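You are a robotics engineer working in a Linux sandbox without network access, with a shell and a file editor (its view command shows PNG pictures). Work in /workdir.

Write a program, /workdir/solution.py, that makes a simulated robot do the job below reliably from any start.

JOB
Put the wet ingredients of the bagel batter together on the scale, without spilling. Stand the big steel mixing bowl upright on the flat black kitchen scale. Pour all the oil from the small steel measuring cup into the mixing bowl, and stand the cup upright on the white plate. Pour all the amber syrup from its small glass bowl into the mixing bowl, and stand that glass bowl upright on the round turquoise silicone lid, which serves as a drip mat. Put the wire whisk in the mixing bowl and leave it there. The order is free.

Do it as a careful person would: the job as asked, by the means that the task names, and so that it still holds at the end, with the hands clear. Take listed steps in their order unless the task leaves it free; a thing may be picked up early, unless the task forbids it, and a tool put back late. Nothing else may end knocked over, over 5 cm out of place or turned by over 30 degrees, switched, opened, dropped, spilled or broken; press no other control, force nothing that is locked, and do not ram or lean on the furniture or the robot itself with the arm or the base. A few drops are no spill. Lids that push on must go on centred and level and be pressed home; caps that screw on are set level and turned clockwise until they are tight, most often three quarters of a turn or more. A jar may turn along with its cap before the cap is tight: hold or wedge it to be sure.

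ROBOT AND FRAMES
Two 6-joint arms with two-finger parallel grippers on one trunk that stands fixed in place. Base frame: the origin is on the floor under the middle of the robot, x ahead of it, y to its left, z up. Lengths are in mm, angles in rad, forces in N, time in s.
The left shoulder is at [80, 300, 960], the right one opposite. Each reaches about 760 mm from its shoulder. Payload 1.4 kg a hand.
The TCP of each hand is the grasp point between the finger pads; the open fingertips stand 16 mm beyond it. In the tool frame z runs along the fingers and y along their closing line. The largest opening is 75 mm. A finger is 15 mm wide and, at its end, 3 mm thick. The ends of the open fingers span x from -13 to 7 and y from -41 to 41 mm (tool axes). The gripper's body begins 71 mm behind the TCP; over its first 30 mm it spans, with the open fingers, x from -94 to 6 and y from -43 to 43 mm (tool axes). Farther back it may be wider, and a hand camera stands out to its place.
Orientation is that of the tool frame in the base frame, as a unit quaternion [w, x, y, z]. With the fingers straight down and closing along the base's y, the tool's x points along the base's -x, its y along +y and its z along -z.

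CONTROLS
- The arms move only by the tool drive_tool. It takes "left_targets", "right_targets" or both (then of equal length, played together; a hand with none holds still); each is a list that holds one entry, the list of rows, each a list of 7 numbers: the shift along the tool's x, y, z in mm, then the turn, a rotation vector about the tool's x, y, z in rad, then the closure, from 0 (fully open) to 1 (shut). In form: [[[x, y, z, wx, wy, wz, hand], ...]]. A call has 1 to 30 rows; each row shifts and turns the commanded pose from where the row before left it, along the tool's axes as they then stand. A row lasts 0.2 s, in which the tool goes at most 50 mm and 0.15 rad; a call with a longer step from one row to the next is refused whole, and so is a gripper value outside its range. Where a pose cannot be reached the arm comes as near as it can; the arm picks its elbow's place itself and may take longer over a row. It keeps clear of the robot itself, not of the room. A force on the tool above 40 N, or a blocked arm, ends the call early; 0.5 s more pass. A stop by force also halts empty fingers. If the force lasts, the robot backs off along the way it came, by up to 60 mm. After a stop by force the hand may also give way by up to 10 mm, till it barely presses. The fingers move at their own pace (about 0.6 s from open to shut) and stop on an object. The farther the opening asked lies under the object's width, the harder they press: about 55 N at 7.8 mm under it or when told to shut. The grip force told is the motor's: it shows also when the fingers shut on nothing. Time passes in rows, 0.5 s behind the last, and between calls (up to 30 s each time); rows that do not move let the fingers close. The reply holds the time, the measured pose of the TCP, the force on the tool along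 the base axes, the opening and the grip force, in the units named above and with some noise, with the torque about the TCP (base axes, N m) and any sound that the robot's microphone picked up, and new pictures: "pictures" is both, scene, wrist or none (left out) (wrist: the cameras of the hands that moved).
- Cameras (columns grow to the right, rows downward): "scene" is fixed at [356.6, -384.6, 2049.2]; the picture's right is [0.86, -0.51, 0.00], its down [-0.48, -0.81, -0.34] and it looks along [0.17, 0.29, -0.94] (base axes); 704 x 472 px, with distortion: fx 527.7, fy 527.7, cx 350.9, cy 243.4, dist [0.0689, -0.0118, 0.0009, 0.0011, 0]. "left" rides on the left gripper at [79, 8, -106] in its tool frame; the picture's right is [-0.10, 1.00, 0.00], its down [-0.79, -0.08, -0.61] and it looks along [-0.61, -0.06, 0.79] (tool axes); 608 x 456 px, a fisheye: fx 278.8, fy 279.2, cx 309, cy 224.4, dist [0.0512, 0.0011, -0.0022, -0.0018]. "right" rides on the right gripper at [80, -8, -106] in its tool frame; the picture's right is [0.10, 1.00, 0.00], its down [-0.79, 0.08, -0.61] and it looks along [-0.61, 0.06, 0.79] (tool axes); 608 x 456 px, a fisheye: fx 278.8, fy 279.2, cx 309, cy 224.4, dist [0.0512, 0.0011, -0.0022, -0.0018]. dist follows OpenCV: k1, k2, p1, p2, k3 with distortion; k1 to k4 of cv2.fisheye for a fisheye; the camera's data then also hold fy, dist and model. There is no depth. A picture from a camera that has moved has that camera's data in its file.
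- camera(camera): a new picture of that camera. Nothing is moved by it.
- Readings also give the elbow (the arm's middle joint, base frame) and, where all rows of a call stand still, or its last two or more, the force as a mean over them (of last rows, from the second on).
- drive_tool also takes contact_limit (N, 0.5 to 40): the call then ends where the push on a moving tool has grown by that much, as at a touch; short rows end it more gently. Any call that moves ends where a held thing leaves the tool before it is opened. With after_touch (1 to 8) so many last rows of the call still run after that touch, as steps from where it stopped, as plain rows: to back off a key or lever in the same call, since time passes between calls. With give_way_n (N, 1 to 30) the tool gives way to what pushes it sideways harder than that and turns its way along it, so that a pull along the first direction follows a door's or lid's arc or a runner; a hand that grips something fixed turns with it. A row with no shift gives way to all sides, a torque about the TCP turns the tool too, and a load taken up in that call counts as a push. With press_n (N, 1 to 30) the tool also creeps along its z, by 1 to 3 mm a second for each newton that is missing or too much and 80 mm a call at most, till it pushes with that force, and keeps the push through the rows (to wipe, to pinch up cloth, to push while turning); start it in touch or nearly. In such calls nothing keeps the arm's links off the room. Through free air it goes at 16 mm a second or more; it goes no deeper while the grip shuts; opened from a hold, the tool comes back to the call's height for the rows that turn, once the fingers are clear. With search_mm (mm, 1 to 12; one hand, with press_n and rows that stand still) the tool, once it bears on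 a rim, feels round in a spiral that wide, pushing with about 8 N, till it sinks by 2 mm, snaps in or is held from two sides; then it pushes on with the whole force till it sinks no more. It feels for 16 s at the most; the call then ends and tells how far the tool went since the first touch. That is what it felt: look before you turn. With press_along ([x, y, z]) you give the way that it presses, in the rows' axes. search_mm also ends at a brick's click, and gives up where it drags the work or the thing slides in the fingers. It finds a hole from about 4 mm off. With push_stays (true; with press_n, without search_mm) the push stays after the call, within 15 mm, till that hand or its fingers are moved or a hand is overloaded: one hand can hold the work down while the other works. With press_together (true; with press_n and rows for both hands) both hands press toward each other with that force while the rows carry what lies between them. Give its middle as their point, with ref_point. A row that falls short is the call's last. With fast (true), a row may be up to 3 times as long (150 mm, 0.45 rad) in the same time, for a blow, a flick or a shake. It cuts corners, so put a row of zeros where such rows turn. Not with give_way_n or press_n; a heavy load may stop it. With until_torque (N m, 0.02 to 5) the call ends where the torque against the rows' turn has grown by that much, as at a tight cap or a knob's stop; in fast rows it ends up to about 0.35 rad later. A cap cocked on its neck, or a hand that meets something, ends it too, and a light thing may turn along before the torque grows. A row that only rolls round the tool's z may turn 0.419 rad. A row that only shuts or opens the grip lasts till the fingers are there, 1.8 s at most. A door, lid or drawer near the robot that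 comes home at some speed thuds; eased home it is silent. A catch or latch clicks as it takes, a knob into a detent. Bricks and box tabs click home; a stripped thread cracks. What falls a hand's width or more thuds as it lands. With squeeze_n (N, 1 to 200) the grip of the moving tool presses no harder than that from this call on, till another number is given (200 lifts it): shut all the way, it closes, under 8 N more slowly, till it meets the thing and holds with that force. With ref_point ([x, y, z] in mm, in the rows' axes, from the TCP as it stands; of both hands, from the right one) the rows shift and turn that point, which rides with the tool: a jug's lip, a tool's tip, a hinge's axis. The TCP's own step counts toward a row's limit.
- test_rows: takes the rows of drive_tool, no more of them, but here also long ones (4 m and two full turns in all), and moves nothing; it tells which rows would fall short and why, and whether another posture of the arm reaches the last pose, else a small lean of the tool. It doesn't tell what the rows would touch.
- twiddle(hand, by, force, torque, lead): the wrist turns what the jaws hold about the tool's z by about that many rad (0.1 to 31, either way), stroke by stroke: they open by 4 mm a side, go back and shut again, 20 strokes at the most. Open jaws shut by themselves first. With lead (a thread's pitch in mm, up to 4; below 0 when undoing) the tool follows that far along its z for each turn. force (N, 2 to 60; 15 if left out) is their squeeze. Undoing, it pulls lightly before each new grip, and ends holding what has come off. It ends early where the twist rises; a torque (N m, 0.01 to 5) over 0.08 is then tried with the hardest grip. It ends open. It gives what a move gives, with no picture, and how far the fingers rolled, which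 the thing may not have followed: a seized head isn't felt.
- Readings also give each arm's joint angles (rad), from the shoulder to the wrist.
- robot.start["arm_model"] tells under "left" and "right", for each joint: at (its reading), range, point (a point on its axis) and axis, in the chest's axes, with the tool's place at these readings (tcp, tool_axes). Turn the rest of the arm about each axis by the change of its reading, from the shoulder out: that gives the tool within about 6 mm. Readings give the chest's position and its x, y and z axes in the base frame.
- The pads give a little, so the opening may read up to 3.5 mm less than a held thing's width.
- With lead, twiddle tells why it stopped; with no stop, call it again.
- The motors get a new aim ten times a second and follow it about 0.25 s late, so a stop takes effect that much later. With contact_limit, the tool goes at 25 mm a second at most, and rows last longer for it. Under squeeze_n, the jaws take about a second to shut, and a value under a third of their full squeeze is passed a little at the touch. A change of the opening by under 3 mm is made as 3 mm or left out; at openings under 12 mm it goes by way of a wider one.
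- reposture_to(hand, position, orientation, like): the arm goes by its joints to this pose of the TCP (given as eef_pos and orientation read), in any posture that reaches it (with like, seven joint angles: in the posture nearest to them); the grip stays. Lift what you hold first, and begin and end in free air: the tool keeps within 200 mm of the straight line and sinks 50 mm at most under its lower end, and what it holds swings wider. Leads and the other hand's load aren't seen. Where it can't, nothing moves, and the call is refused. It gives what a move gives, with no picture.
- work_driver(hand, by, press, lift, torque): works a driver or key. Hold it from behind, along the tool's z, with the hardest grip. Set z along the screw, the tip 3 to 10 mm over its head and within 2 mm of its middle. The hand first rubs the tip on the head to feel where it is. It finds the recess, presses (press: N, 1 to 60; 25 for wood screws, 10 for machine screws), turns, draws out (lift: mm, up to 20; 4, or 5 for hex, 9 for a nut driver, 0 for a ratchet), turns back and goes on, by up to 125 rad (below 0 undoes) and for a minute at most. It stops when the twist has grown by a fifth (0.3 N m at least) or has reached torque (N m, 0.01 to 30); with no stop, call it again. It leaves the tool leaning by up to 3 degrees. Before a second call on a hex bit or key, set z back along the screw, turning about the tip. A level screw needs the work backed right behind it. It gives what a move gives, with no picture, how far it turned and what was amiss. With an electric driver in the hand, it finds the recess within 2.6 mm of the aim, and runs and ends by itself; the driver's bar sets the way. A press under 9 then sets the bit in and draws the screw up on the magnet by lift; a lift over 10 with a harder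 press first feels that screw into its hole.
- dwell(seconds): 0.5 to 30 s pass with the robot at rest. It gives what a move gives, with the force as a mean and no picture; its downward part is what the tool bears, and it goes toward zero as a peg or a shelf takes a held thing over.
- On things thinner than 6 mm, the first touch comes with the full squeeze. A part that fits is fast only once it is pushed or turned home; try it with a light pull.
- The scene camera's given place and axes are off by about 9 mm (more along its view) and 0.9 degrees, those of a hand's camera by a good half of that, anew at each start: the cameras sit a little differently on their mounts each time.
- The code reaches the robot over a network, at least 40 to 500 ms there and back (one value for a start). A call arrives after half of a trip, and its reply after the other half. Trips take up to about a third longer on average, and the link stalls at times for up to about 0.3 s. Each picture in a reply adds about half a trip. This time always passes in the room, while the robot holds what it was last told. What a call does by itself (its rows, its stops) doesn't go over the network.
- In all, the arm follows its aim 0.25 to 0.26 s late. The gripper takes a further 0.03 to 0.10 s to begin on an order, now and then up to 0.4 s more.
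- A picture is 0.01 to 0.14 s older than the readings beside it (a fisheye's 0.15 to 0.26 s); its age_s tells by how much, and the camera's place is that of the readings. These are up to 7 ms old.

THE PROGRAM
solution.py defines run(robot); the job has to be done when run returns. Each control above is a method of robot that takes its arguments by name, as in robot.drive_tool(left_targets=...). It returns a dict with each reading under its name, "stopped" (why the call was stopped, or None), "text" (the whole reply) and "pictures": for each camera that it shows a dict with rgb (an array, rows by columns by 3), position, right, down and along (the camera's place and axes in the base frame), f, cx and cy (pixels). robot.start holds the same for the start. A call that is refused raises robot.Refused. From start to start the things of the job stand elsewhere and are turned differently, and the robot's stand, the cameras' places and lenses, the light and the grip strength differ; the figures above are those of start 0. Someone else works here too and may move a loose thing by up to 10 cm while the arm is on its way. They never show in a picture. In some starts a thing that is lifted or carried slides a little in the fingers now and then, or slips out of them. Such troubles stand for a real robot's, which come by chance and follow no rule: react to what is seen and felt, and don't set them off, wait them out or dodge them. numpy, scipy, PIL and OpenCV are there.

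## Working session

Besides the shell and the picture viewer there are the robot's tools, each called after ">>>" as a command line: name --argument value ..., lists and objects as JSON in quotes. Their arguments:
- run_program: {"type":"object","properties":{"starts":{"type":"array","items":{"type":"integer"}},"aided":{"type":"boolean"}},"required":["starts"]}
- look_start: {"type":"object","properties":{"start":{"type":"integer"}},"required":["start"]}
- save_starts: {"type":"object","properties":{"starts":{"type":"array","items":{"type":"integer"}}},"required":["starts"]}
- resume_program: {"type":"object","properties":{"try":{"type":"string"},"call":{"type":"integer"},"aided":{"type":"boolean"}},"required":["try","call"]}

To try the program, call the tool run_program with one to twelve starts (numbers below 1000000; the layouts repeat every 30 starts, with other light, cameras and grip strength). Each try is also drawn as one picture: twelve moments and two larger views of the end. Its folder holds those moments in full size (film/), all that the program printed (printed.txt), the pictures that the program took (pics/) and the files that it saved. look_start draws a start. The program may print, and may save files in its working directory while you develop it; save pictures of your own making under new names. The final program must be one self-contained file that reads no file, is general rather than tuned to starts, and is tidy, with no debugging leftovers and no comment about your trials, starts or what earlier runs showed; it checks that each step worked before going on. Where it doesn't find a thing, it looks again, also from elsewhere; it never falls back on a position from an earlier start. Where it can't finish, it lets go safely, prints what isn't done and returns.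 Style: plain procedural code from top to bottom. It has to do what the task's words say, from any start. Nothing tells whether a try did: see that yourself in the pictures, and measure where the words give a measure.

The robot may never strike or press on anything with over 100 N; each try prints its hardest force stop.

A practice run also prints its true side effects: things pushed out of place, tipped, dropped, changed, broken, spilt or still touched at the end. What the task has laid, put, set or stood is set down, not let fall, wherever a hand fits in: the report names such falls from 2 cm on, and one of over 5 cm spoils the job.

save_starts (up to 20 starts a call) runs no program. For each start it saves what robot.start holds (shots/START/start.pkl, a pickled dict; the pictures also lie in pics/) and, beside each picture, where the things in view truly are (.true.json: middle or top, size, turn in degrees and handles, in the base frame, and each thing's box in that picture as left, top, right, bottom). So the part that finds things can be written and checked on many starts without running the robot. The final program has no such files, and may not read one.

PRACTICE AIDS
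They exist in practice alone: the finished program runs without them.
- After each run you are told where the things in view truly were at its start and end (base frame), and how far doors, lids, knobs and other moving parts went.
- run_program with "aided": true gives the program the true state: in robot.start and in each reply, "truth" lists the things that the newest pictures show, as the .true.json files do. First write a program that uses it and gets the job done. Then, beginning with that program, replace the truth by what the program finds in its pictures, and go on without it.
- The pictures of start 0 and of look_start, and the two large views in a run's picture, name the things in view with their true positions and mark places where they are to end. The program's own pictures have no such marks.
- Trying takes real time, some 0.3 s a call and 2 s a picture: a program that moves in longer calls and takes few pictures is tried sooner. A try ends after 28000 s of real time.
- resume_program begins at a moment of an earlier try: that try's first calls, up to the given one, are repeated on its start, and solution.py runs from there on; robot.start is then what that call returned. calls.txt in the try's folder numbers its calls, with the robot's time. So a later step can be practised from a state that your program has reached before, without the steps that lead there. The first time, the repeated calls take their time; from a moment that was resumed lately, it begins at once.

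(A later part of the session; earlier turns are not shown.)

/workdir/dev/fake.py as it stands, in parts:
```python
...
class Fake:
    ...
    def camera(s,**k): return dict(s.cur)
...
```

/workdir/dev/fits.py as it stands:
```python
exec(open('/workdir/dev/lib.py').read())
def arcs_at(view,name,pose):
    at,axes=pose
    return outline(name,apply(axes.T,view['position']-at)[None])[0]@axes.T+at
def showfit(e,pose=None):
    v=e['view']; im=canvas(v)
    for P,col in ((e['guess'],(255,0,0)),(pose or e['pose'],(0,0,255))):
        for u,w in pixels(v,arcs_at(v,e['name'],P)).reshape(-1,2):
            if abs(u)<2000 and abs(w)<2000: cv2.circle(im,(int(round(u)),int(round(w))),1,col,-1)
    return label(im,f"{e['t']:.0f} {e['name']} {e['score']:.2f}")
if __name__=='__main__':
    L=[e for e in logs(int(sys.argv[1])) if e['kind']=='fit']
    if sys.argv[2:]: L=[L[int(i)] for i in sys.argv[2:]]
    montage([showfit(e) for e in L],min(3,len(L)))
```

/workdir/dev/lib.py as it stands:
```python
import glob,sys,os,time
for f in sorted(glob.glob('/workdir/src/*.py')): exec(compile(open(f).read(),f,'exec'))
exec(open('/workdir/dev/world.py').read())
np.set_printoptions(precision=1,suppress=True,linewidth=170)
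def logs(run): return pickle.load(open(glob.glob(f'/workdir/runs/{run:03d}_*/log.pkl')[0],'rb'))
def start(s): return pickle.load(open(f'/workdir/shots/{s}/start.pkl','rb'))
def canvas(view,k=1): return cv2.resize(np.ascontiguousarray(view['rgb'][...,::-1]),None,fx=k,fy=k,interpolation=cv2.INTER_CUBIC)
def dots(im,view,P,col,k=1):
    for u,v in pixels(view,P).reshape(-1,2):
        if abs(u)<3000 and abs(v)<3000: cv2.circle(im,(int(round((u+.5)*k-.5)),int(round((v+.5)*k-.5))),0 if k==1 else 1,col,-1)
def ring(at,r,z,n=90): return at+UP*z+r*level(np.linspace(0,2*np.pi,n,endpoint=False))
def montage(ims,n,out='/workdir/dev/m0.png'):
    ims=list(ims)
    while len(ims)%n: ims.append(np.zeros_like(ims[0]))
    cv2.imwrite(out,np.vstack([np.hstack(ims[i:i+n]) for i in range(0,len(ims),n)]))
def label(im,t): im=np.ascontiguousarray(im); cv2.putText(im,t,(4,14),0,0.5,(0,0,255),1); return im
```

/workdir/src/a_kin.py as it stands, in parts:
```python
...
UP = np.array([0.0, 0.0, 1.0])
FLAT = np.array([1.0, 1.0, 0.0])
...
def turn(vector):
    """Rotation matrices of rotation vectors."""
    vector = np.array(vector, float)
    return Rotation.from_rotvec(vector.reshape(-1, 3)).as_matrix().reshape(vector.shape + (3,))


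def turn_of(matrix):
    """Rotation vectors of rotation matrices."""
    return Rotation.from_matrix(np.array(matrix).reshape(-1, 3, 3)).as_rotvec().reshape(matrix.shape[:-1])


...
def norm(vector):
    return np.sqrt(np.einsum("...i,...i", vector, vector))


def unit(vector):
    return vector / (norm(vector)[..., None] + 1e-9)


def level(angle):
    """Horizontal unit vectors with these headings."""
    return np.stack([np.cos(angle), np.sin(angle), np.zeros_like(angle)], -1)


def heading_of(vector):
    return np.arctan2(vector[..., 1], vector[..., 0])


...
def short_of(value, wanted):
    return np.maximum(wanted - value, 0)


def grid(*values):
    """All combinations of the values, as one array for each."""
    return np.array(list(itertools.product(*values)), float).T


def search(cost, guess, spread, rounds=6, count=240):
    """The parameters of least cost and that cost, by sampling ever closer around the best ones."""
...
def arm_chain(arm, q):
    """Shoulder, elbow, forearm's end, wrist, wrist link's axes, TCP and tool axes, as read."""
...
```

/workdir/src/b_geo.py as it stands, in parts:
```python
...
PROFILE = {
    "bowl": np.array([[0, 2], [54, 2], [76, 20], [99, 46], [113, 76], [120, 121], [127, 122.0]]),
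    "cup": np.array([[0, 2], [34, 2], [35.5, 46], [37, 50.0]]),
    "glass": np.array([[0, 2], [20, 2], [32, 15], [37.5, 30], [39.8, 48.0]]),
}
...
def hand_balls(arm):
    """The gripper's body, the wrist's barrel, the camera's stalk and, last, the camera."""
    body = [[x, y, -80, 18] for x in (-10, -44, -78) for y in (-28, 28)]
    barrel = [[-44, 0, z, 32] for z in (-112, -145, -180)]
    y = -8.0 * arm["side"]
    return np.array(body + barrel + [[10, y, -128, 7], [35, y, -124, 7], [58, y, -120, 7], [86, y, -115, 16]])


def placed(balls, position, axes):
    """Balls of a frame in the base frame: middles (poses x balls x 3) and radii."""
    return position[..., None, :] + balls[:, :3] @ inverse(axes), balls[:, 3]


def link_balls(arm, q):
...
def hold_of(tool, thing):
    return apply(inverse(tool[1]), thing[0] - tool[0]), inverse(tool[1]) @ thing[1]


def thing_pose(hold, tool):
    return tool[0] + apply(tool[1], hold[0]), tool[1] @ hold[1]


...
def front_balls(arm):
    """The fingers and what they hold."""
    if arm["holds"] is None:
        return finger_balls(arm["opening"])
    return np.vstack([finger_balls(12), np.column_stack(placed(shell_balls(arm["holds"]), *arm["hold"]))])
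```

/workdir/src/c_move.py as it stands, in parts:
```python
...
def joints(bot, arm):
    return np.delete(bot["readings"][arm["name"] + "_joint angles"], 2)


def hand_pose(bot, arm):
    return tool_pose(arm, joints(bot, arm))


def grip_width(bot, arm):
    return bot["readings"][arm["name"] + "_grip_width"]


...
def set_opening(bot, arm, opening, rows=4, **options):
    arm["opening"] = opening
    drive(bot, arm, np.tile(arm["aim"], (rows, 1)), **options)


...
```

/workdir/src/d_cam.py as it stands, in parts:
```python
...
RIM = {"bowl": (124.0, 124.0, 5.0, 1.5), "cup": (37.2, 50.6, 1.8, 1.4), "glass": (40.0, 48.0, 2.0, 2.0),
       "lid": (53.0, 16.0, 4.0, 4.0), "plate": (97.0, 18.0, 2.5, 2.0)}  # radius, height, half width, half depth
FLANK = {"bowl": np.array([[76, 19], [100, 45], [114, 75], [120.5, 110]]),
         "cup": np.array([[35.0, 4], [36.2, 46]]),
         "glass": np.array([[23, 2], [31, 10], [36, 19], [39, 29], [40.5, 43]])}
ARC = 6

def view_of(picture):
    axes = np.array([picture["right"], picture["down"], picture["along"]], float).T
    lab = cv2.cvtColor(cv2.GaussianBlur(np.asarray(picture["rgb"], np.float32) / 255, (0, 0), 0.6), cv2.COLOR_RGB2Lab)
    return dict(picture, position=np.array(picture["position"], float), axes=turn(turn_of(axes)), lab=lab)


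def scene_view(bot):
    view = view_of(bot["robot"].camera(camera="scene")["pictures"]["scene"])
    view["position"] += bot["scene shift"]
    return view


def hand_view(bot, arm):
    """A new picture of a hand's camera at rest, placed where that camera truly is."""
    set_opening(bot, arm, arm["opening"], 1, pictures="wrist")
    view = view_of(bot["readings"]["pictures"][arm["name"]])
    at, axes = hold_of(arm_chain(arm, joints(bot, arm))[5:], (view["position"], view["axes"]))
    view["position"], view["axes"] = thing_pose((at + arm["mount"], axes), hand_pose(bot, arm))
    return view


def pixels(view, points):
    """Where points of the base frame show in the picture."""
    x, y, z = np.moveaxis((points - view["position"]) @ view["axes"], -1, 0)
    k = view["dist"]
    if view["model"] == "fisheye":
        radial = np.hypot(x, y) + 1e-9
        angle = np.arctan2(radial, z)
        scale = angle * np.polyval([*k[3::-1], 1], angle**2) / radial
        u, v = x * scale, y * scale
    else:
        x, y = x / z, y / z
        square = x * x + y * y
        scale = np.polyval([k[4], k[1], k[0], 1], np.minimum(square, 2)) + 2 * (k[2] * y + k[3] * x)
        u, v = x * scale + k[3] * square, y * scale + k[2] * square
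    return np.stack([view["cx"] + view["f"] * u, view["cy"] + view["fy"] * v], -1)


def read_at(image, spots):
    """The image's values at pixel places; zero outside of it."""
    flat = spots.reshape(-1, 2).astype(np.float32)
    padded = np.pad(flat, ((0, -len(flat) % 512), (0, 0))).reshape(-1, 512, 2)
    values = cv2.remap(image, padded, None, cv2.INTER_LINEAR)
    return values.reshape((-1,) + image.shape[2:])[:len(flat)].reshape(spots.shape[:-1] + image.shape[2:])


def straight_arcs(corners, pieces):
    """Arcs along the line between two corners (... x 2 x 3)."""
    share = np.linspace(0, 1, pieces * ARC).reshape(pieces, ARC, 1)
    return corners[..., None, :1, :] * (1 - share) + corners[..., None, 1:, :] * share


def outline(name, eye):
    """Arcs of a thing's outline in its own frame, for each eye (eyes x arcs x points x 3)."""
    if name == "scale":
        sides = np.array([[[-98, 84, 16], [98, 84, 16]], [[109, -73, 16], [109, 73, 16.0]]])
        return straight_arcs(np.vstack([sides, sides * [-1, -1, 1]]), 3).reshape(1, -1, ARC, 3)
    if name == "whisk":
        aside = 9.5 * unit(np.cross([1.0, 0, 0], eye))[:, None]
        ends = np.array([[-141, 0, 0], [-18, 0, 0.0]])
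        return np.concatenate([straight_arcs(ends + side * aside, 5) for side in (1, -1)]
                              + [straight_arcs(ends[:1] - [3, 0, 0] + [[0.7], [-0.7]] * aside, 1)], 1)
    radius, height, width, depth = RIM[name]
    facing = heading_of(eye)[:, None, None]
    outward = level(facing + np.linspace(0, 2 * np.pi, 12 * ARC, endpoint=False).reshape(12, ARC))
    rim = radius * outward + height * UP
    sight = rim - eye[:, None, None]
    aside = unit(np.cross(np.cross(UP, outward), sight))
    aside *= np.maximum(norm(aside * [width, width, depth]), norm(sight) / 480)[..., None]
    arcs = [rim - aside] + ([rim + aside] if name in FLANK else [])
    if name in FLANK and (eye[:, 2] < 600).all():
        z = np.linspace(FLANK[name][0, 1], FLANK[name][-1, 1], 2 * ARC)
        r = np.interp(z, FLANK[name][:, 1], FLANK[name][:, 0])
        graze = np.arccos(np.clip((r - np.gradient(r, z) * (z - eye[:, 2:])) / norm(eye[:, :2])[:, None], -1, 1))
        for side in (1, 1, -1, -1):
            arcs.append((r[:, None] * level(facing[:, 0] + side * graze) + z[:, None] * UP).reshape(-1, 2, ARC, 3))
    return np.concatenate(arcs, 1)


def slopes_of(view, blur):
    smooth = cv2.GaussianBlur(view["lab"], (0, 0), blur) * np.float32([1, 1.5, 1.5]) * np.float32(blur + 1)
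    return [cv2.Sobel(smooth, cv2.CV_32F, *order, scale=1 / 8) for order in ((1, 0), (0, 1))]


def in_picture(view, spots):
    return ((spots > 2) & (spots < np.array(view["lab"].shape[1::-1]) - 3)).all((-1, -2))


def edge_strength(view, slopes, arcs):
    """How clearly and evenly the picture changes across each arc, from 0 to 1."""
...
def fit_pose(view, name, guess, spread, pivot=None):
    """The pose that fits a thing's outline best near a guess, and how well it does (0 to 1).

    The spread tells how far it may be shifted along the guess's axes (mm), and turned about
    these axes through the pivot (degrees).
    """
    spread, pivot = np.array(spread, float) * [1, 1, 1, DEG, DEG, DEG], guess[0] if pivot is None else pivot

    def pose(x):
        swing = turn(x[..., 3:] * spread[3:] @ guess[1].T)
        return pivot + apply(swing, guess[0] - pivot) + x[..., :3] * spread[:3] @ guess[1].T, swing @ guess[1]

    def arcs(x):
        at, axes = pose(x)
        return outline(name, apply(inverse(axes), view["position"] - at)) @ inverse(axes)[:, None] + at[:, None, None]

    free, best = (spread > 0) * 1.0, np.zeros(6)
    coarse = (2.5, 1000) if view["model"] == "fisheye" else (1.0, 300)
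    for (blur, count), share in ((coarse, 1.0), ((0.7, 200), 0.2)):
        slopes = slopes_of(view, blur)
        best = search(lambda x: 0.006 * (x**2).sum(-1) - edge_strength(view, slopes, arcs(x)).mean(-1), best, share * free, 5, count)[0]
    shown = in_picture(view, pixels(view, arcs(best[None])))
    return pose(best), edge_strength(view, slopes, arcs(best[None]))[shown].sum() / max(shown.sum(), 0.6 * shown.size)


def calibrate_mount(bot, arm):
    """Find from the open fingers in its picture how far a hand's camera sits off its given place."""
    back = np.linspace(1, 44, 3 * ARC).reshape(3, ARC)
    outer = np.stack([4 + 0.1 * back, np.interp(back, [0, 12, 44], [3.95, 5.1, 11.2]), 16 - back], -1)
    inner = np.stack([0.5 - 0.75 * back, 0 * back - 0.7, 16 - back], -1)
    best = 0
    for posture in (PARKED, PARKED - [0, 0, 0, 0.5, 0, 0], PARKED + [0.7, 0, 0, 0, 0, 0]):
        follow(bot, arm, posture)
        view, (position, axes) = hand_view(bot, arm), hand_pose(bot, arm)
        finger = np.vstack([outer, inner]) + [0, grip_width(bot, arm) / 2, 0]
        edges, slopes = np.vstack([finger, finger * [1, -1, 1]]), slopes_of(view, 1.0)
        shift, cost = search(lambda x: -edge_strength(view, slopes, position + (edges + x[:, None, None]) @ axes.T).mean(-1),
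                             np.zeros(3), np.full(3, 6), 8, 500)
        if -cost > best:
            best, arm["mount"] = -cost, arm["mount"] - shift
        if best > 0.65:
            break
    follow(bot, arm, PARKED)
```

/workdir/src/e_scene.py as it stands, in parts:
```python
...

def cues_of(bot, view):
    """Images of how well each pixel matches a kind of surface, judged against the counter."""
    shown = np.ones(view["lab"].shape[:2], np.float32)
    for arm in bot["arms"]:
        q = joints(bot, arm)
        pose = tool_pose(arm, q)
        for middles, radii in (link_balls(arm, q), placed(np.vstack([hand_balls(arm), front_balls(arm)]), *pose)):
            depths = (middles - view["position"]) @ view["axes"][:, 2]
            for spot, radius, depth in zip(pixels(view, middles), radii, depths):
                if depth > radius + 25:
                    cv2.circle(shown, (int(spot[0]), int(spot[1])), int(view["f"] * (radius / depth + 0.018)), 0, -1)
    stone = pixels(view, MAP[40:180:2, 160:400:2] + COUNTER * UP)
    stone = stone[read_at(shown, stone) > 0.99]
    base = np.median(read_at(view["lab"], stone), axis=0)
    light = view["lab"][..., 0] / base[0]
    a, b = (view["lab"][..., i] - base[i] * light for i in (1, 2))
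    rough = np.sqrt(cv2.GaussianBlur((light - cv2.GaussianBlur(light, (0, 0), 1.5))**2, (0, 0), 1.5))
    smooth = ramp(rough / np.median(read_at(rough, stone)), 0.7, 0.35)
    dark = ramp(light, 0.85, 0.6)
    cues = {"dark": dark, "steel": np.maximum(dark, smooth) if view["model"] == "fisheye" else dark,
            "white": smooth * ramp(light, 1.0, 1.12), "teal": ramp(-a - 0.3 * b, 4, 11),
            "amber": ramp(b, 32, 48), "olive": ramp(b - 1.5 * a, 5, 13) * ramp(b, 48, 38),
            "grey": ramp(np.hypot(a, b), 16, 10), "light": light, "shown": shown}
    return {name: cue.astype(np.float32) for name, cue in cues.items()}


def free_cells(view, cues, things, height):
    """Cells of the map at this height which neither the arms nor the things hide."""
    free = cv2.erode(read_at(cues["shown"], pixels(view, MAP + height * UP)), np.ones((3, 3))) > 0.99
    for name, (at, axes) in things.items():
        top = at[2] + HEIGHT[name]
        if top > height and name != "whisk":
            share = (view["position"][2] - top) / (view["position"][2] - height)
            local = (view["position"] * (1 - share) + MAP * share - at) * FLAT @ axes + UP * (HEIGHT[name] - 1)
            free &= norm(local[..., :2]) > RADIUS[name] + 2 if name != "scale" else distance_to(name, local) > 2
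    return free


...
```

View /workdir/dev/m0.png

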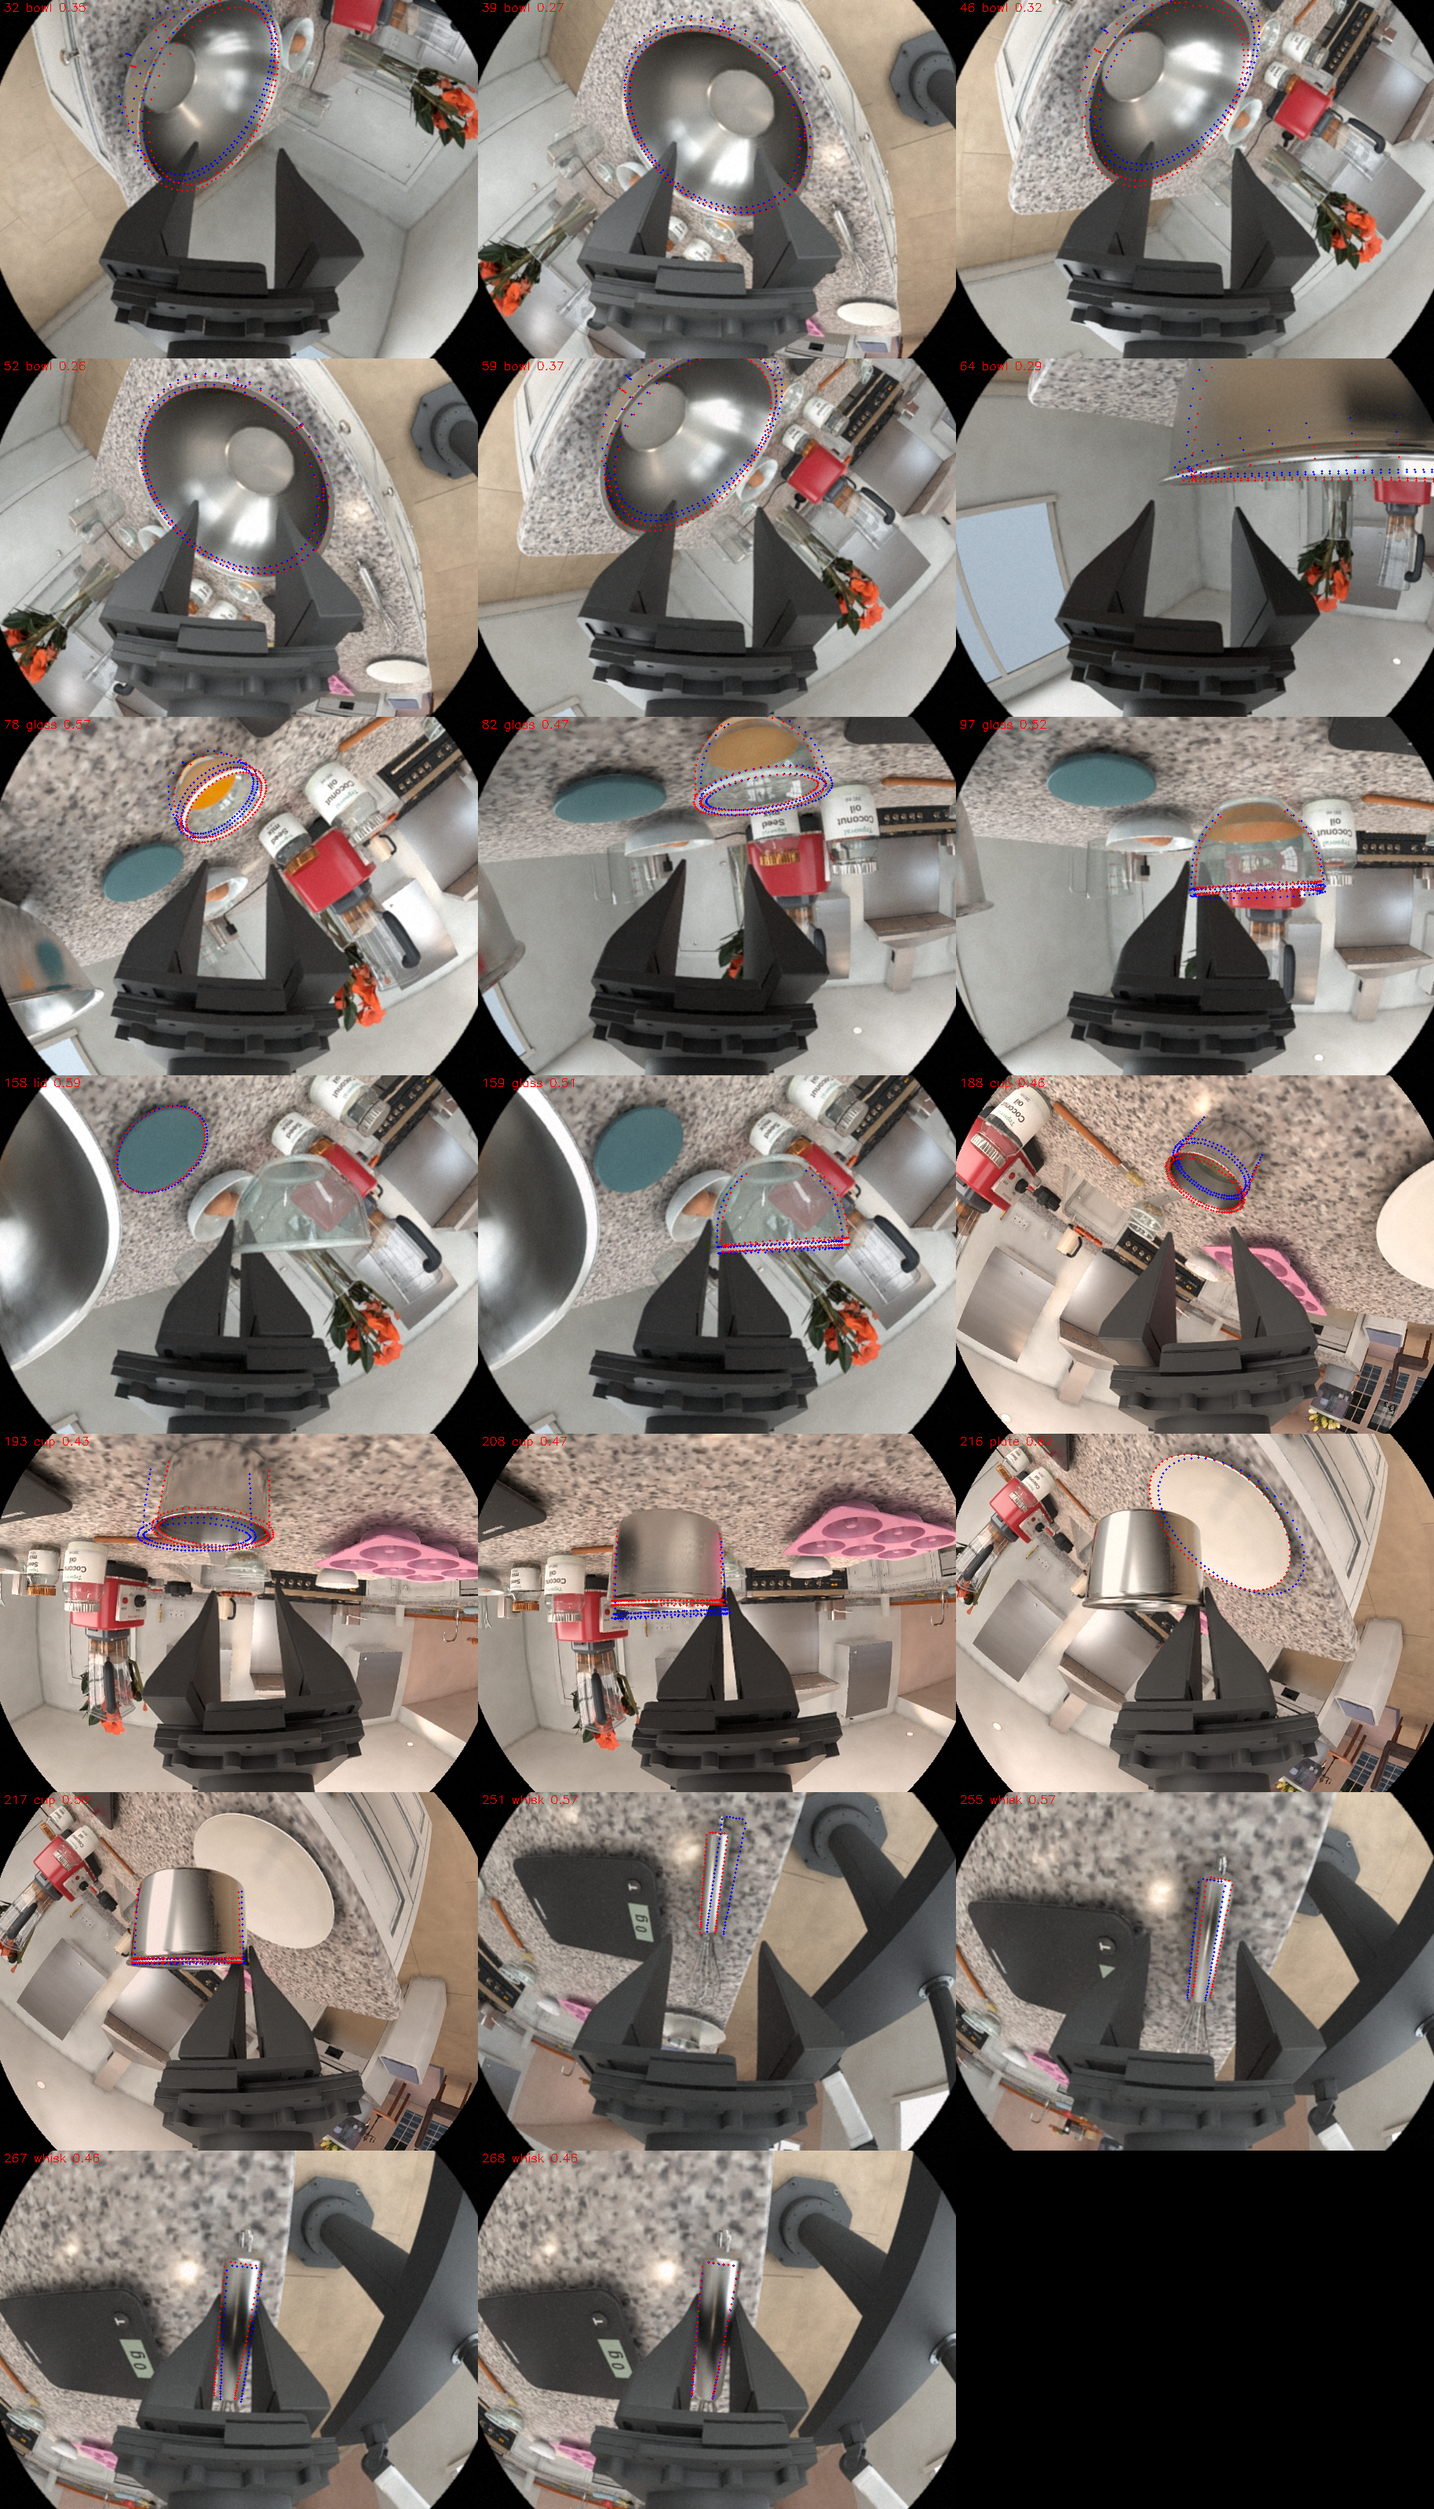

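```bash
cd /workdir && cat > dev/t16.py <<'EOF'
exec(open('/workdir/dev/fits.py').read().split("if __name__")[0])
L=[e for e in logs(12) if e['kind']=='fit']
def crop(i,x,y,w=300,h=230,k=2.6):
    im=canvas(L[i]['view'])[y:y+h,x:x+w]; return cv2.resize(im,None,fx=k,fy=k,interpolation=cv2.INTER_CUBIC)
montage([crop(1,160,20),crop(4,140,0),crop(5,250,0),crop(18,160,90),crop(16,150,10),crop(17,150,60)],2)
EOF
python3 dev/t16.py
```

```text
(no output)
```

View /workdir/dev/m0.png

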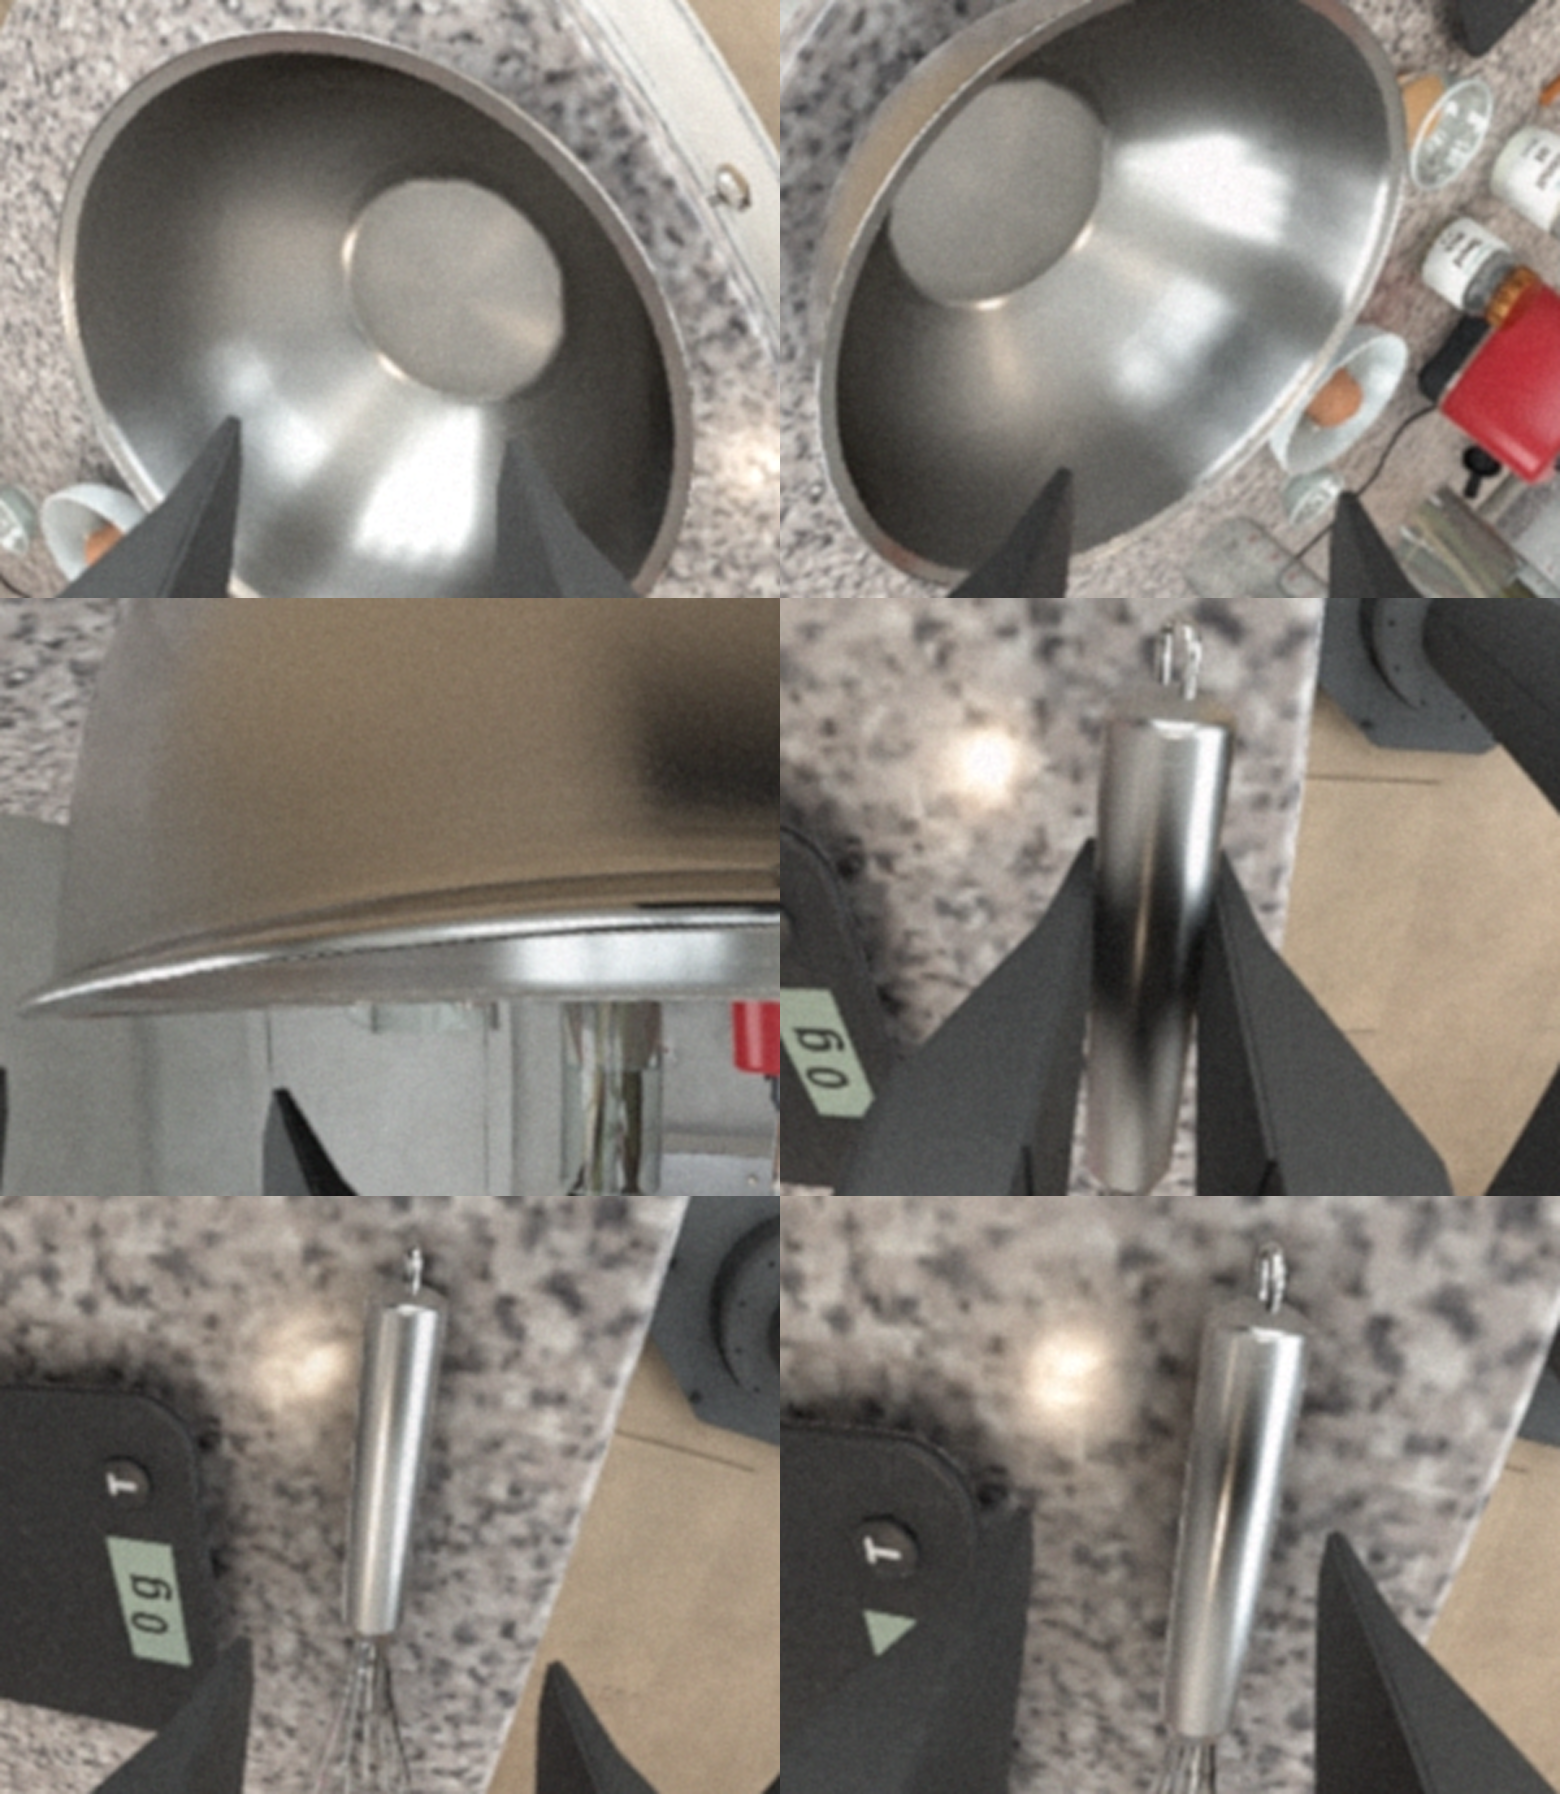

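```bash
cd /workdir && python3 - <<'EOF'
def sub(f,a,b):
    s=open(f).read(); assert a in s,(f,a); open(f,'w').write(s.replace(a,b))
s=open('src/d_cam.py').read()
# views with masks
a=s.index('def view_of'); b=s.index('def pixels')
s=s[:a]+'''def view_of(picture):
    axes = np.array([picture["right"], picture["down"], picture["along"]], float).T
    lab = cv2.cvtColor(cv2.GaussianBlur(np.asarray(picture["rgb"], np.float32) / 255, (0, 0), 0.6), cv2.COLOR_RGB2Lab)
    shown = np.pad(np.ones(np.subtract(lab.shape[:2], 6), np.float32), 3)
    return dict(picture, position=np.array(picture["position"], float), axes=turn(turn_of(axes)), lab=lab, shown=shown)


def scene_view(bot):
    """A new picture of the scene camera, with the arms and what they hold marked as not shown."""
    view = view_of(bot["robot"].camera(camera="scene")["pictures"]["scene"])
    view["position"] += bot["scene shift"]
    for arm in bot["arms"]:
        hand = placed(np.vstack([hand_balls(arm), front_balls(arm)]), *hand_pose(bot, arm))
        for middles, radii in (link_balls(arm, joints(bot, arm)), hand):
            sizes = (radii + 14) * view["f"] / norm(middles - view["position"])
            for spot, size in zip(pixels(view, middles), sizes):
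                cv2.circle(view["shown"], (int(spot[0]), int(spot[1])), int(size), 0, -1)
    return view


def hand_view(bot, arm):
    """A new picture of a hand's camera at rest, placed where that camera truly is."""
    set_opening(bot, arm, arm["opening"], 1, pictures="wrist")
    view, tool = view_of(bot["readings"]["pictures"][arm["name"]]), hand_pose(bot, arm)
    at, axes = hold_of(arm_chain(arm, joints(bot, arm))[5:], (view["position"], view["axes"]))
    view["position"], view["axes"] = thing_pose((at + arm["mount"], axes), tool)
    hide_fingers(view, tool, grip_width(bot, arm))
    return view


def hide_fingers(view, tool, width):
    finger = np.array([[4, 0, 16], [4, 4, 16], [5, 6, 4], [9, 13, -28], [9, 22, -45], [-40, 0, -36], [-80, 0, -60.0]])
    body = grid([-90, 6], [-45, 45], [-100, -50]).T
    for corners in ((finger + [0, width / 2, 0]) * [1, -1, 1], finger + [0, width / 2, 0], body):
        cv2.fillConvexPoly(view["shown"], cv2.convexHull(np.int32(pixels(view, tool[0] + corners @ tool[1].T))), 0)


'''+s[b:]
a=s.index('def outline'); b=s.index('def slopes_of')
s=s[:a]+'''def handle_outline(eye):
    toward = HANDLE_RADIUS * unit(eye * [0, 1, 1])[:, None]
    aside, bend = np.cross([1.0, 0, 0], toward), np.linspace(-0.9, 0.9, ARC)[:, None]
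    ends = HANDLE_ENDS[:, None] + (np.cos(bend) * toward + np.sin(bend) * aside)[:, None]
    return np.concatenate([straight_arcs(HANDLE_ENDS + side * aside, 5) for side in (1, -1)] + [ends, ends], 1)


def outline(name, eye):
    """Arcs of a thing's outline in its own frame, for each eye (eyes x arcs x points x 3); NaN where hidden."""
    if name == "scale":
        sides = np.array([[[-98, 84, 16], [98, 84, 16]], [[109, -73, 16], [109, 73, 16.0]]])
        return straight_arcs(np.vstack([sides, sides * [-1, -1, 1]]), 3).reshape(1, -1, ARC, 3)
    if name == "whisk":
        return handle_outline(eye)
    radius, height, width, depth = RIM[name]
    facing, eyes = heading_of(eye)[:, None, None], eye[:, None, None]
    outward = level(facing + np.linspace(0, 2 * np.pi, 12 * ARC, endpoint=False).reshape(12, ARC))
    rim = radius * outward + height * UP
    aside = unit(np.cross(np.cross(UP, outward), rim - eyes))
    reach = aside * [width, width, depth]
    aside = reach * [width, width, depth] / norm(reach)[..., None] + aside * short_of(norm(reach), norm(rim - eyes) / 480)[..., None]
    if name not in FLANK or eye[0, 2] > 600:
        return np.concatenate([rim - aside] + [rim + aside] * (name in FLANK), 1)

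    def past_rim(points):
        """How far from the middle the lines of sight cross the rim's plane."""
        share = (height - points[..., 2:]) / np.maximum(eyes[..., 2:] - points[..., 2:], 1)
        return norm((points + share * (eyes - points)) * FLAT)[..., None]

    z = np.linspace(FLANK[name][0, 1], FLANK[name][-1, 1], 3 * ARC)
    r = np.interp(z, FLANK[name][:, 1], FLANK[name][:, 0])
    graze = (r - np.gradient(r, z) * (z - eye[:, 2:])) / norm(eye[:, :2])[:, None]
    graze = np.arccos(np.where(np.abs(graze) < 1, graze, np.nan))
    flanks = np.concatenate([r[:, None] * level(facing[:, 0] + side * graze) + z[:, None] * UP for side in (1, -1)], 1)
    flanks = flanks.reshape(-1, 6, ARC, 3)
    arcs = [rim - aside, rim + aside, np.where(past_rim(flanks) > radius, flanks, np.nan)]
    if name == "bowl":
        floor = PROFILE[name][1, 0] * outward + PROFILE[name][1, 1] * UP
        arcs.append(np.where(past_rim(floor) < radius - width, floor, np.nan))
    return np.concatenate(arcs, 1)


'''+s[b:]
s=s.replace('''    return ((spots > 2) & (spots < np.array(view["lab"].shape[1::-1]) - 3)).all((-1, -2))''','''    return (read_at(view["shown"], spots) > 0.99).all(-1)''')
s=s.replace('''    flat = spots.reshape(-1, 2).astype(np.float32)''','''    flat = np.nan_to_num(spots.reshape(-1, 2), nan=-9).astype(np.float32)''')
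s=s.replace('ARC = 6\n','HANDLE_RADIUS, HANDLE_ENDS = 9.0, np.array([[-133, 0, 0], [-19, 0, 0.0]])\nARC = 6\n')
s=s.replace('''        finger = np.vstack([outer, inner])''','''        view["shown"][3:-3, 3:-3] = 1
        finger = np.vstack([outer, inner])''')
s=s.replace('max(shown.sum(), 0.6 * shown.size)','max(shown.sum(), 0.4 * shown.size)')
open('src/d_cam.py','w').write(s)
s=open('src/e_scene.py').read()
a=s.index('    shown = np.ones(view["lab"]'); b=s.index('    stone = pixels(')
s=s[:a]+s[b:]
s=s.replace('def cues_of(bot, view)','def cues_of(view)').replace('stone[read_at(shown, stone)','stone[read_at(view["shown"], stone)').replace(', "shown": shown}','}')
s=s.replace('def free_cells(view, cues, things','def free_cells(view, things').replace('free_cells(view, cues, ','free_cells(view, ').replace('read_at(cues["shown"]','read_at(view["shown"]')
open('src/e_scene.py','w').write(s)
sub('src/g_job.py','cues_of(bot, view)','cues_of(view)')
EOF
cat > dev/t17.py <<'EOF'
exec(open('/workdir/dev/fits.py').read().split("if __name__")[0])
L=[e for e in logs(12) if e['kind']=='fit']
def revive(e,width):
    v=dict(e['view']); w=view_of(v); v['lab']=w['lab']; v['shown']=w['shown']; e['view']=v
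    cam=np.array([[0.10,1,0],[-0.79,0.08,-0.61],[-0.61,0.06,0.79]]).T; A=v['axes']@turn(turn_of(cam)).T
    hide_fingers(v,(v['position']-A@np.array([74.4,-4.2,-104.4]),A),width); return v
ims=[]
for i in (1,4,0,5):
    e=L[i]; v=revive(e,50)
    p,sc=fit_pose(v,'bowl',e['guess'],(12,12,7,3,3,0),e['pivot']); e['score']=sc
    im=showfit(e,p); im[v['shown']==0]//=2; ims.append(im)
    sl=slopes_of(v,0.7)
    def cost(x):
        out=[]
        for y in x:
            RIM['bowl']=(129-y[6],124,y[6],y[7]); PROFILE['bowl'][1]=y[8:10]
            P=(p[0]+y[:3],turn([y[3],y[4],0])@p[1]); out.append(-edge_strength(v,sl,arcs_at(v,'bowl',P)).mean())
        return np.array(out)
    x,c=search(cost,[0,0,0,0,0,0,5,1.5,54,2],[2,2,2,.01,.01,0,1,0.5,2,0.],7,200); print(i,round(sc,2),round(c,2),x); RIM['bowl']=(124.,124,5.,1.5); PROFILE['bowl'][1]=54,2
for i in (16,17,18):
    e=L[i]; v=revive(e,56 if i<18 else 20)
    for r in (8,8.5,9,9.5,10,10.5):
        HANDLE_RADIUS=r; p,sc=fit_pose(v,'whisk',e['guess'],(16,16,15,0,2,4),e['pivot']); print(i,r,round(sc,3),p[0]-e['truth']['whisk'][0])
    HANDLE_RADIUS=9.; p,sc=fit_pose(v,'whisk',e['guess'],(16,16,15,0,2,4),e['pivot'])
    if i!=17: ims.append(showfit(e,p))
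montage(ims,3)
EOF
sed -i 's/if abs(u)<2000 and abs(w)<2000/if abs(u)<2000 and abs(w)<2000/' dev/fits.py; python3 dev/t17.py
```

```text
1 0.51 -0.45 [ 0.6  0.6 -0.8 -0.   0.   0.   3.5  1.8 55.6  2. ]
4 0.42 -0.37 [-2.2 -2.8 -0.7  0.  -0.   0.   2.8  2.8 55.4  2. ]
0 0.4 -0.39 [ 0.3 -1.2 -1.7 -0.  -0.   0.   0.7  1.1 57.2  2. ]
5 0.49 -0.33 [ 2.8  1.3  0.8  0.   0.   0.   3.2  1.6 54.7  2. ]
16 8 0.647 [  9.8  10.9 -10.8]
16 8.5 0.62 [  9.7  11.6 -11.3]
16 9 0.576 [ 11.6  12.9 -13.3]
16 9.5 0.547 [12.5 10.3 -9.4]
16 10 0.545 [12.2 11.  -9.9]
16 10.5 0.537 [ 16.   22.8 -45.2]
17 8 0.527 [  0.7  45.4 -15. ]
17 8.5 0.528 [ 1.2 11.5  9.6]
17 9 0.51 [ 0.4 15.  -3.3]
17 9.5 0.503 [ 0.2 17.2 -9.9]
17 10 0.5 [ -0.1  18.7 -15.9]
17 10.5 0.492 [ -0.3  20.2 -19.1]
18 8 0.403 [ 5.1 16.6 37.5]
18 8.5 0.411 [ 5.4 18.8 31.9]
18 9 0.416 [ 5.  22.1 33.2]
18 9.5 0.422 [ 4.9 23.9 29.4]
18 10 0.383 [ 8.7 19.8 25.3]
18 10.5 0.493 [-20.8  -2.7  41.2]
```

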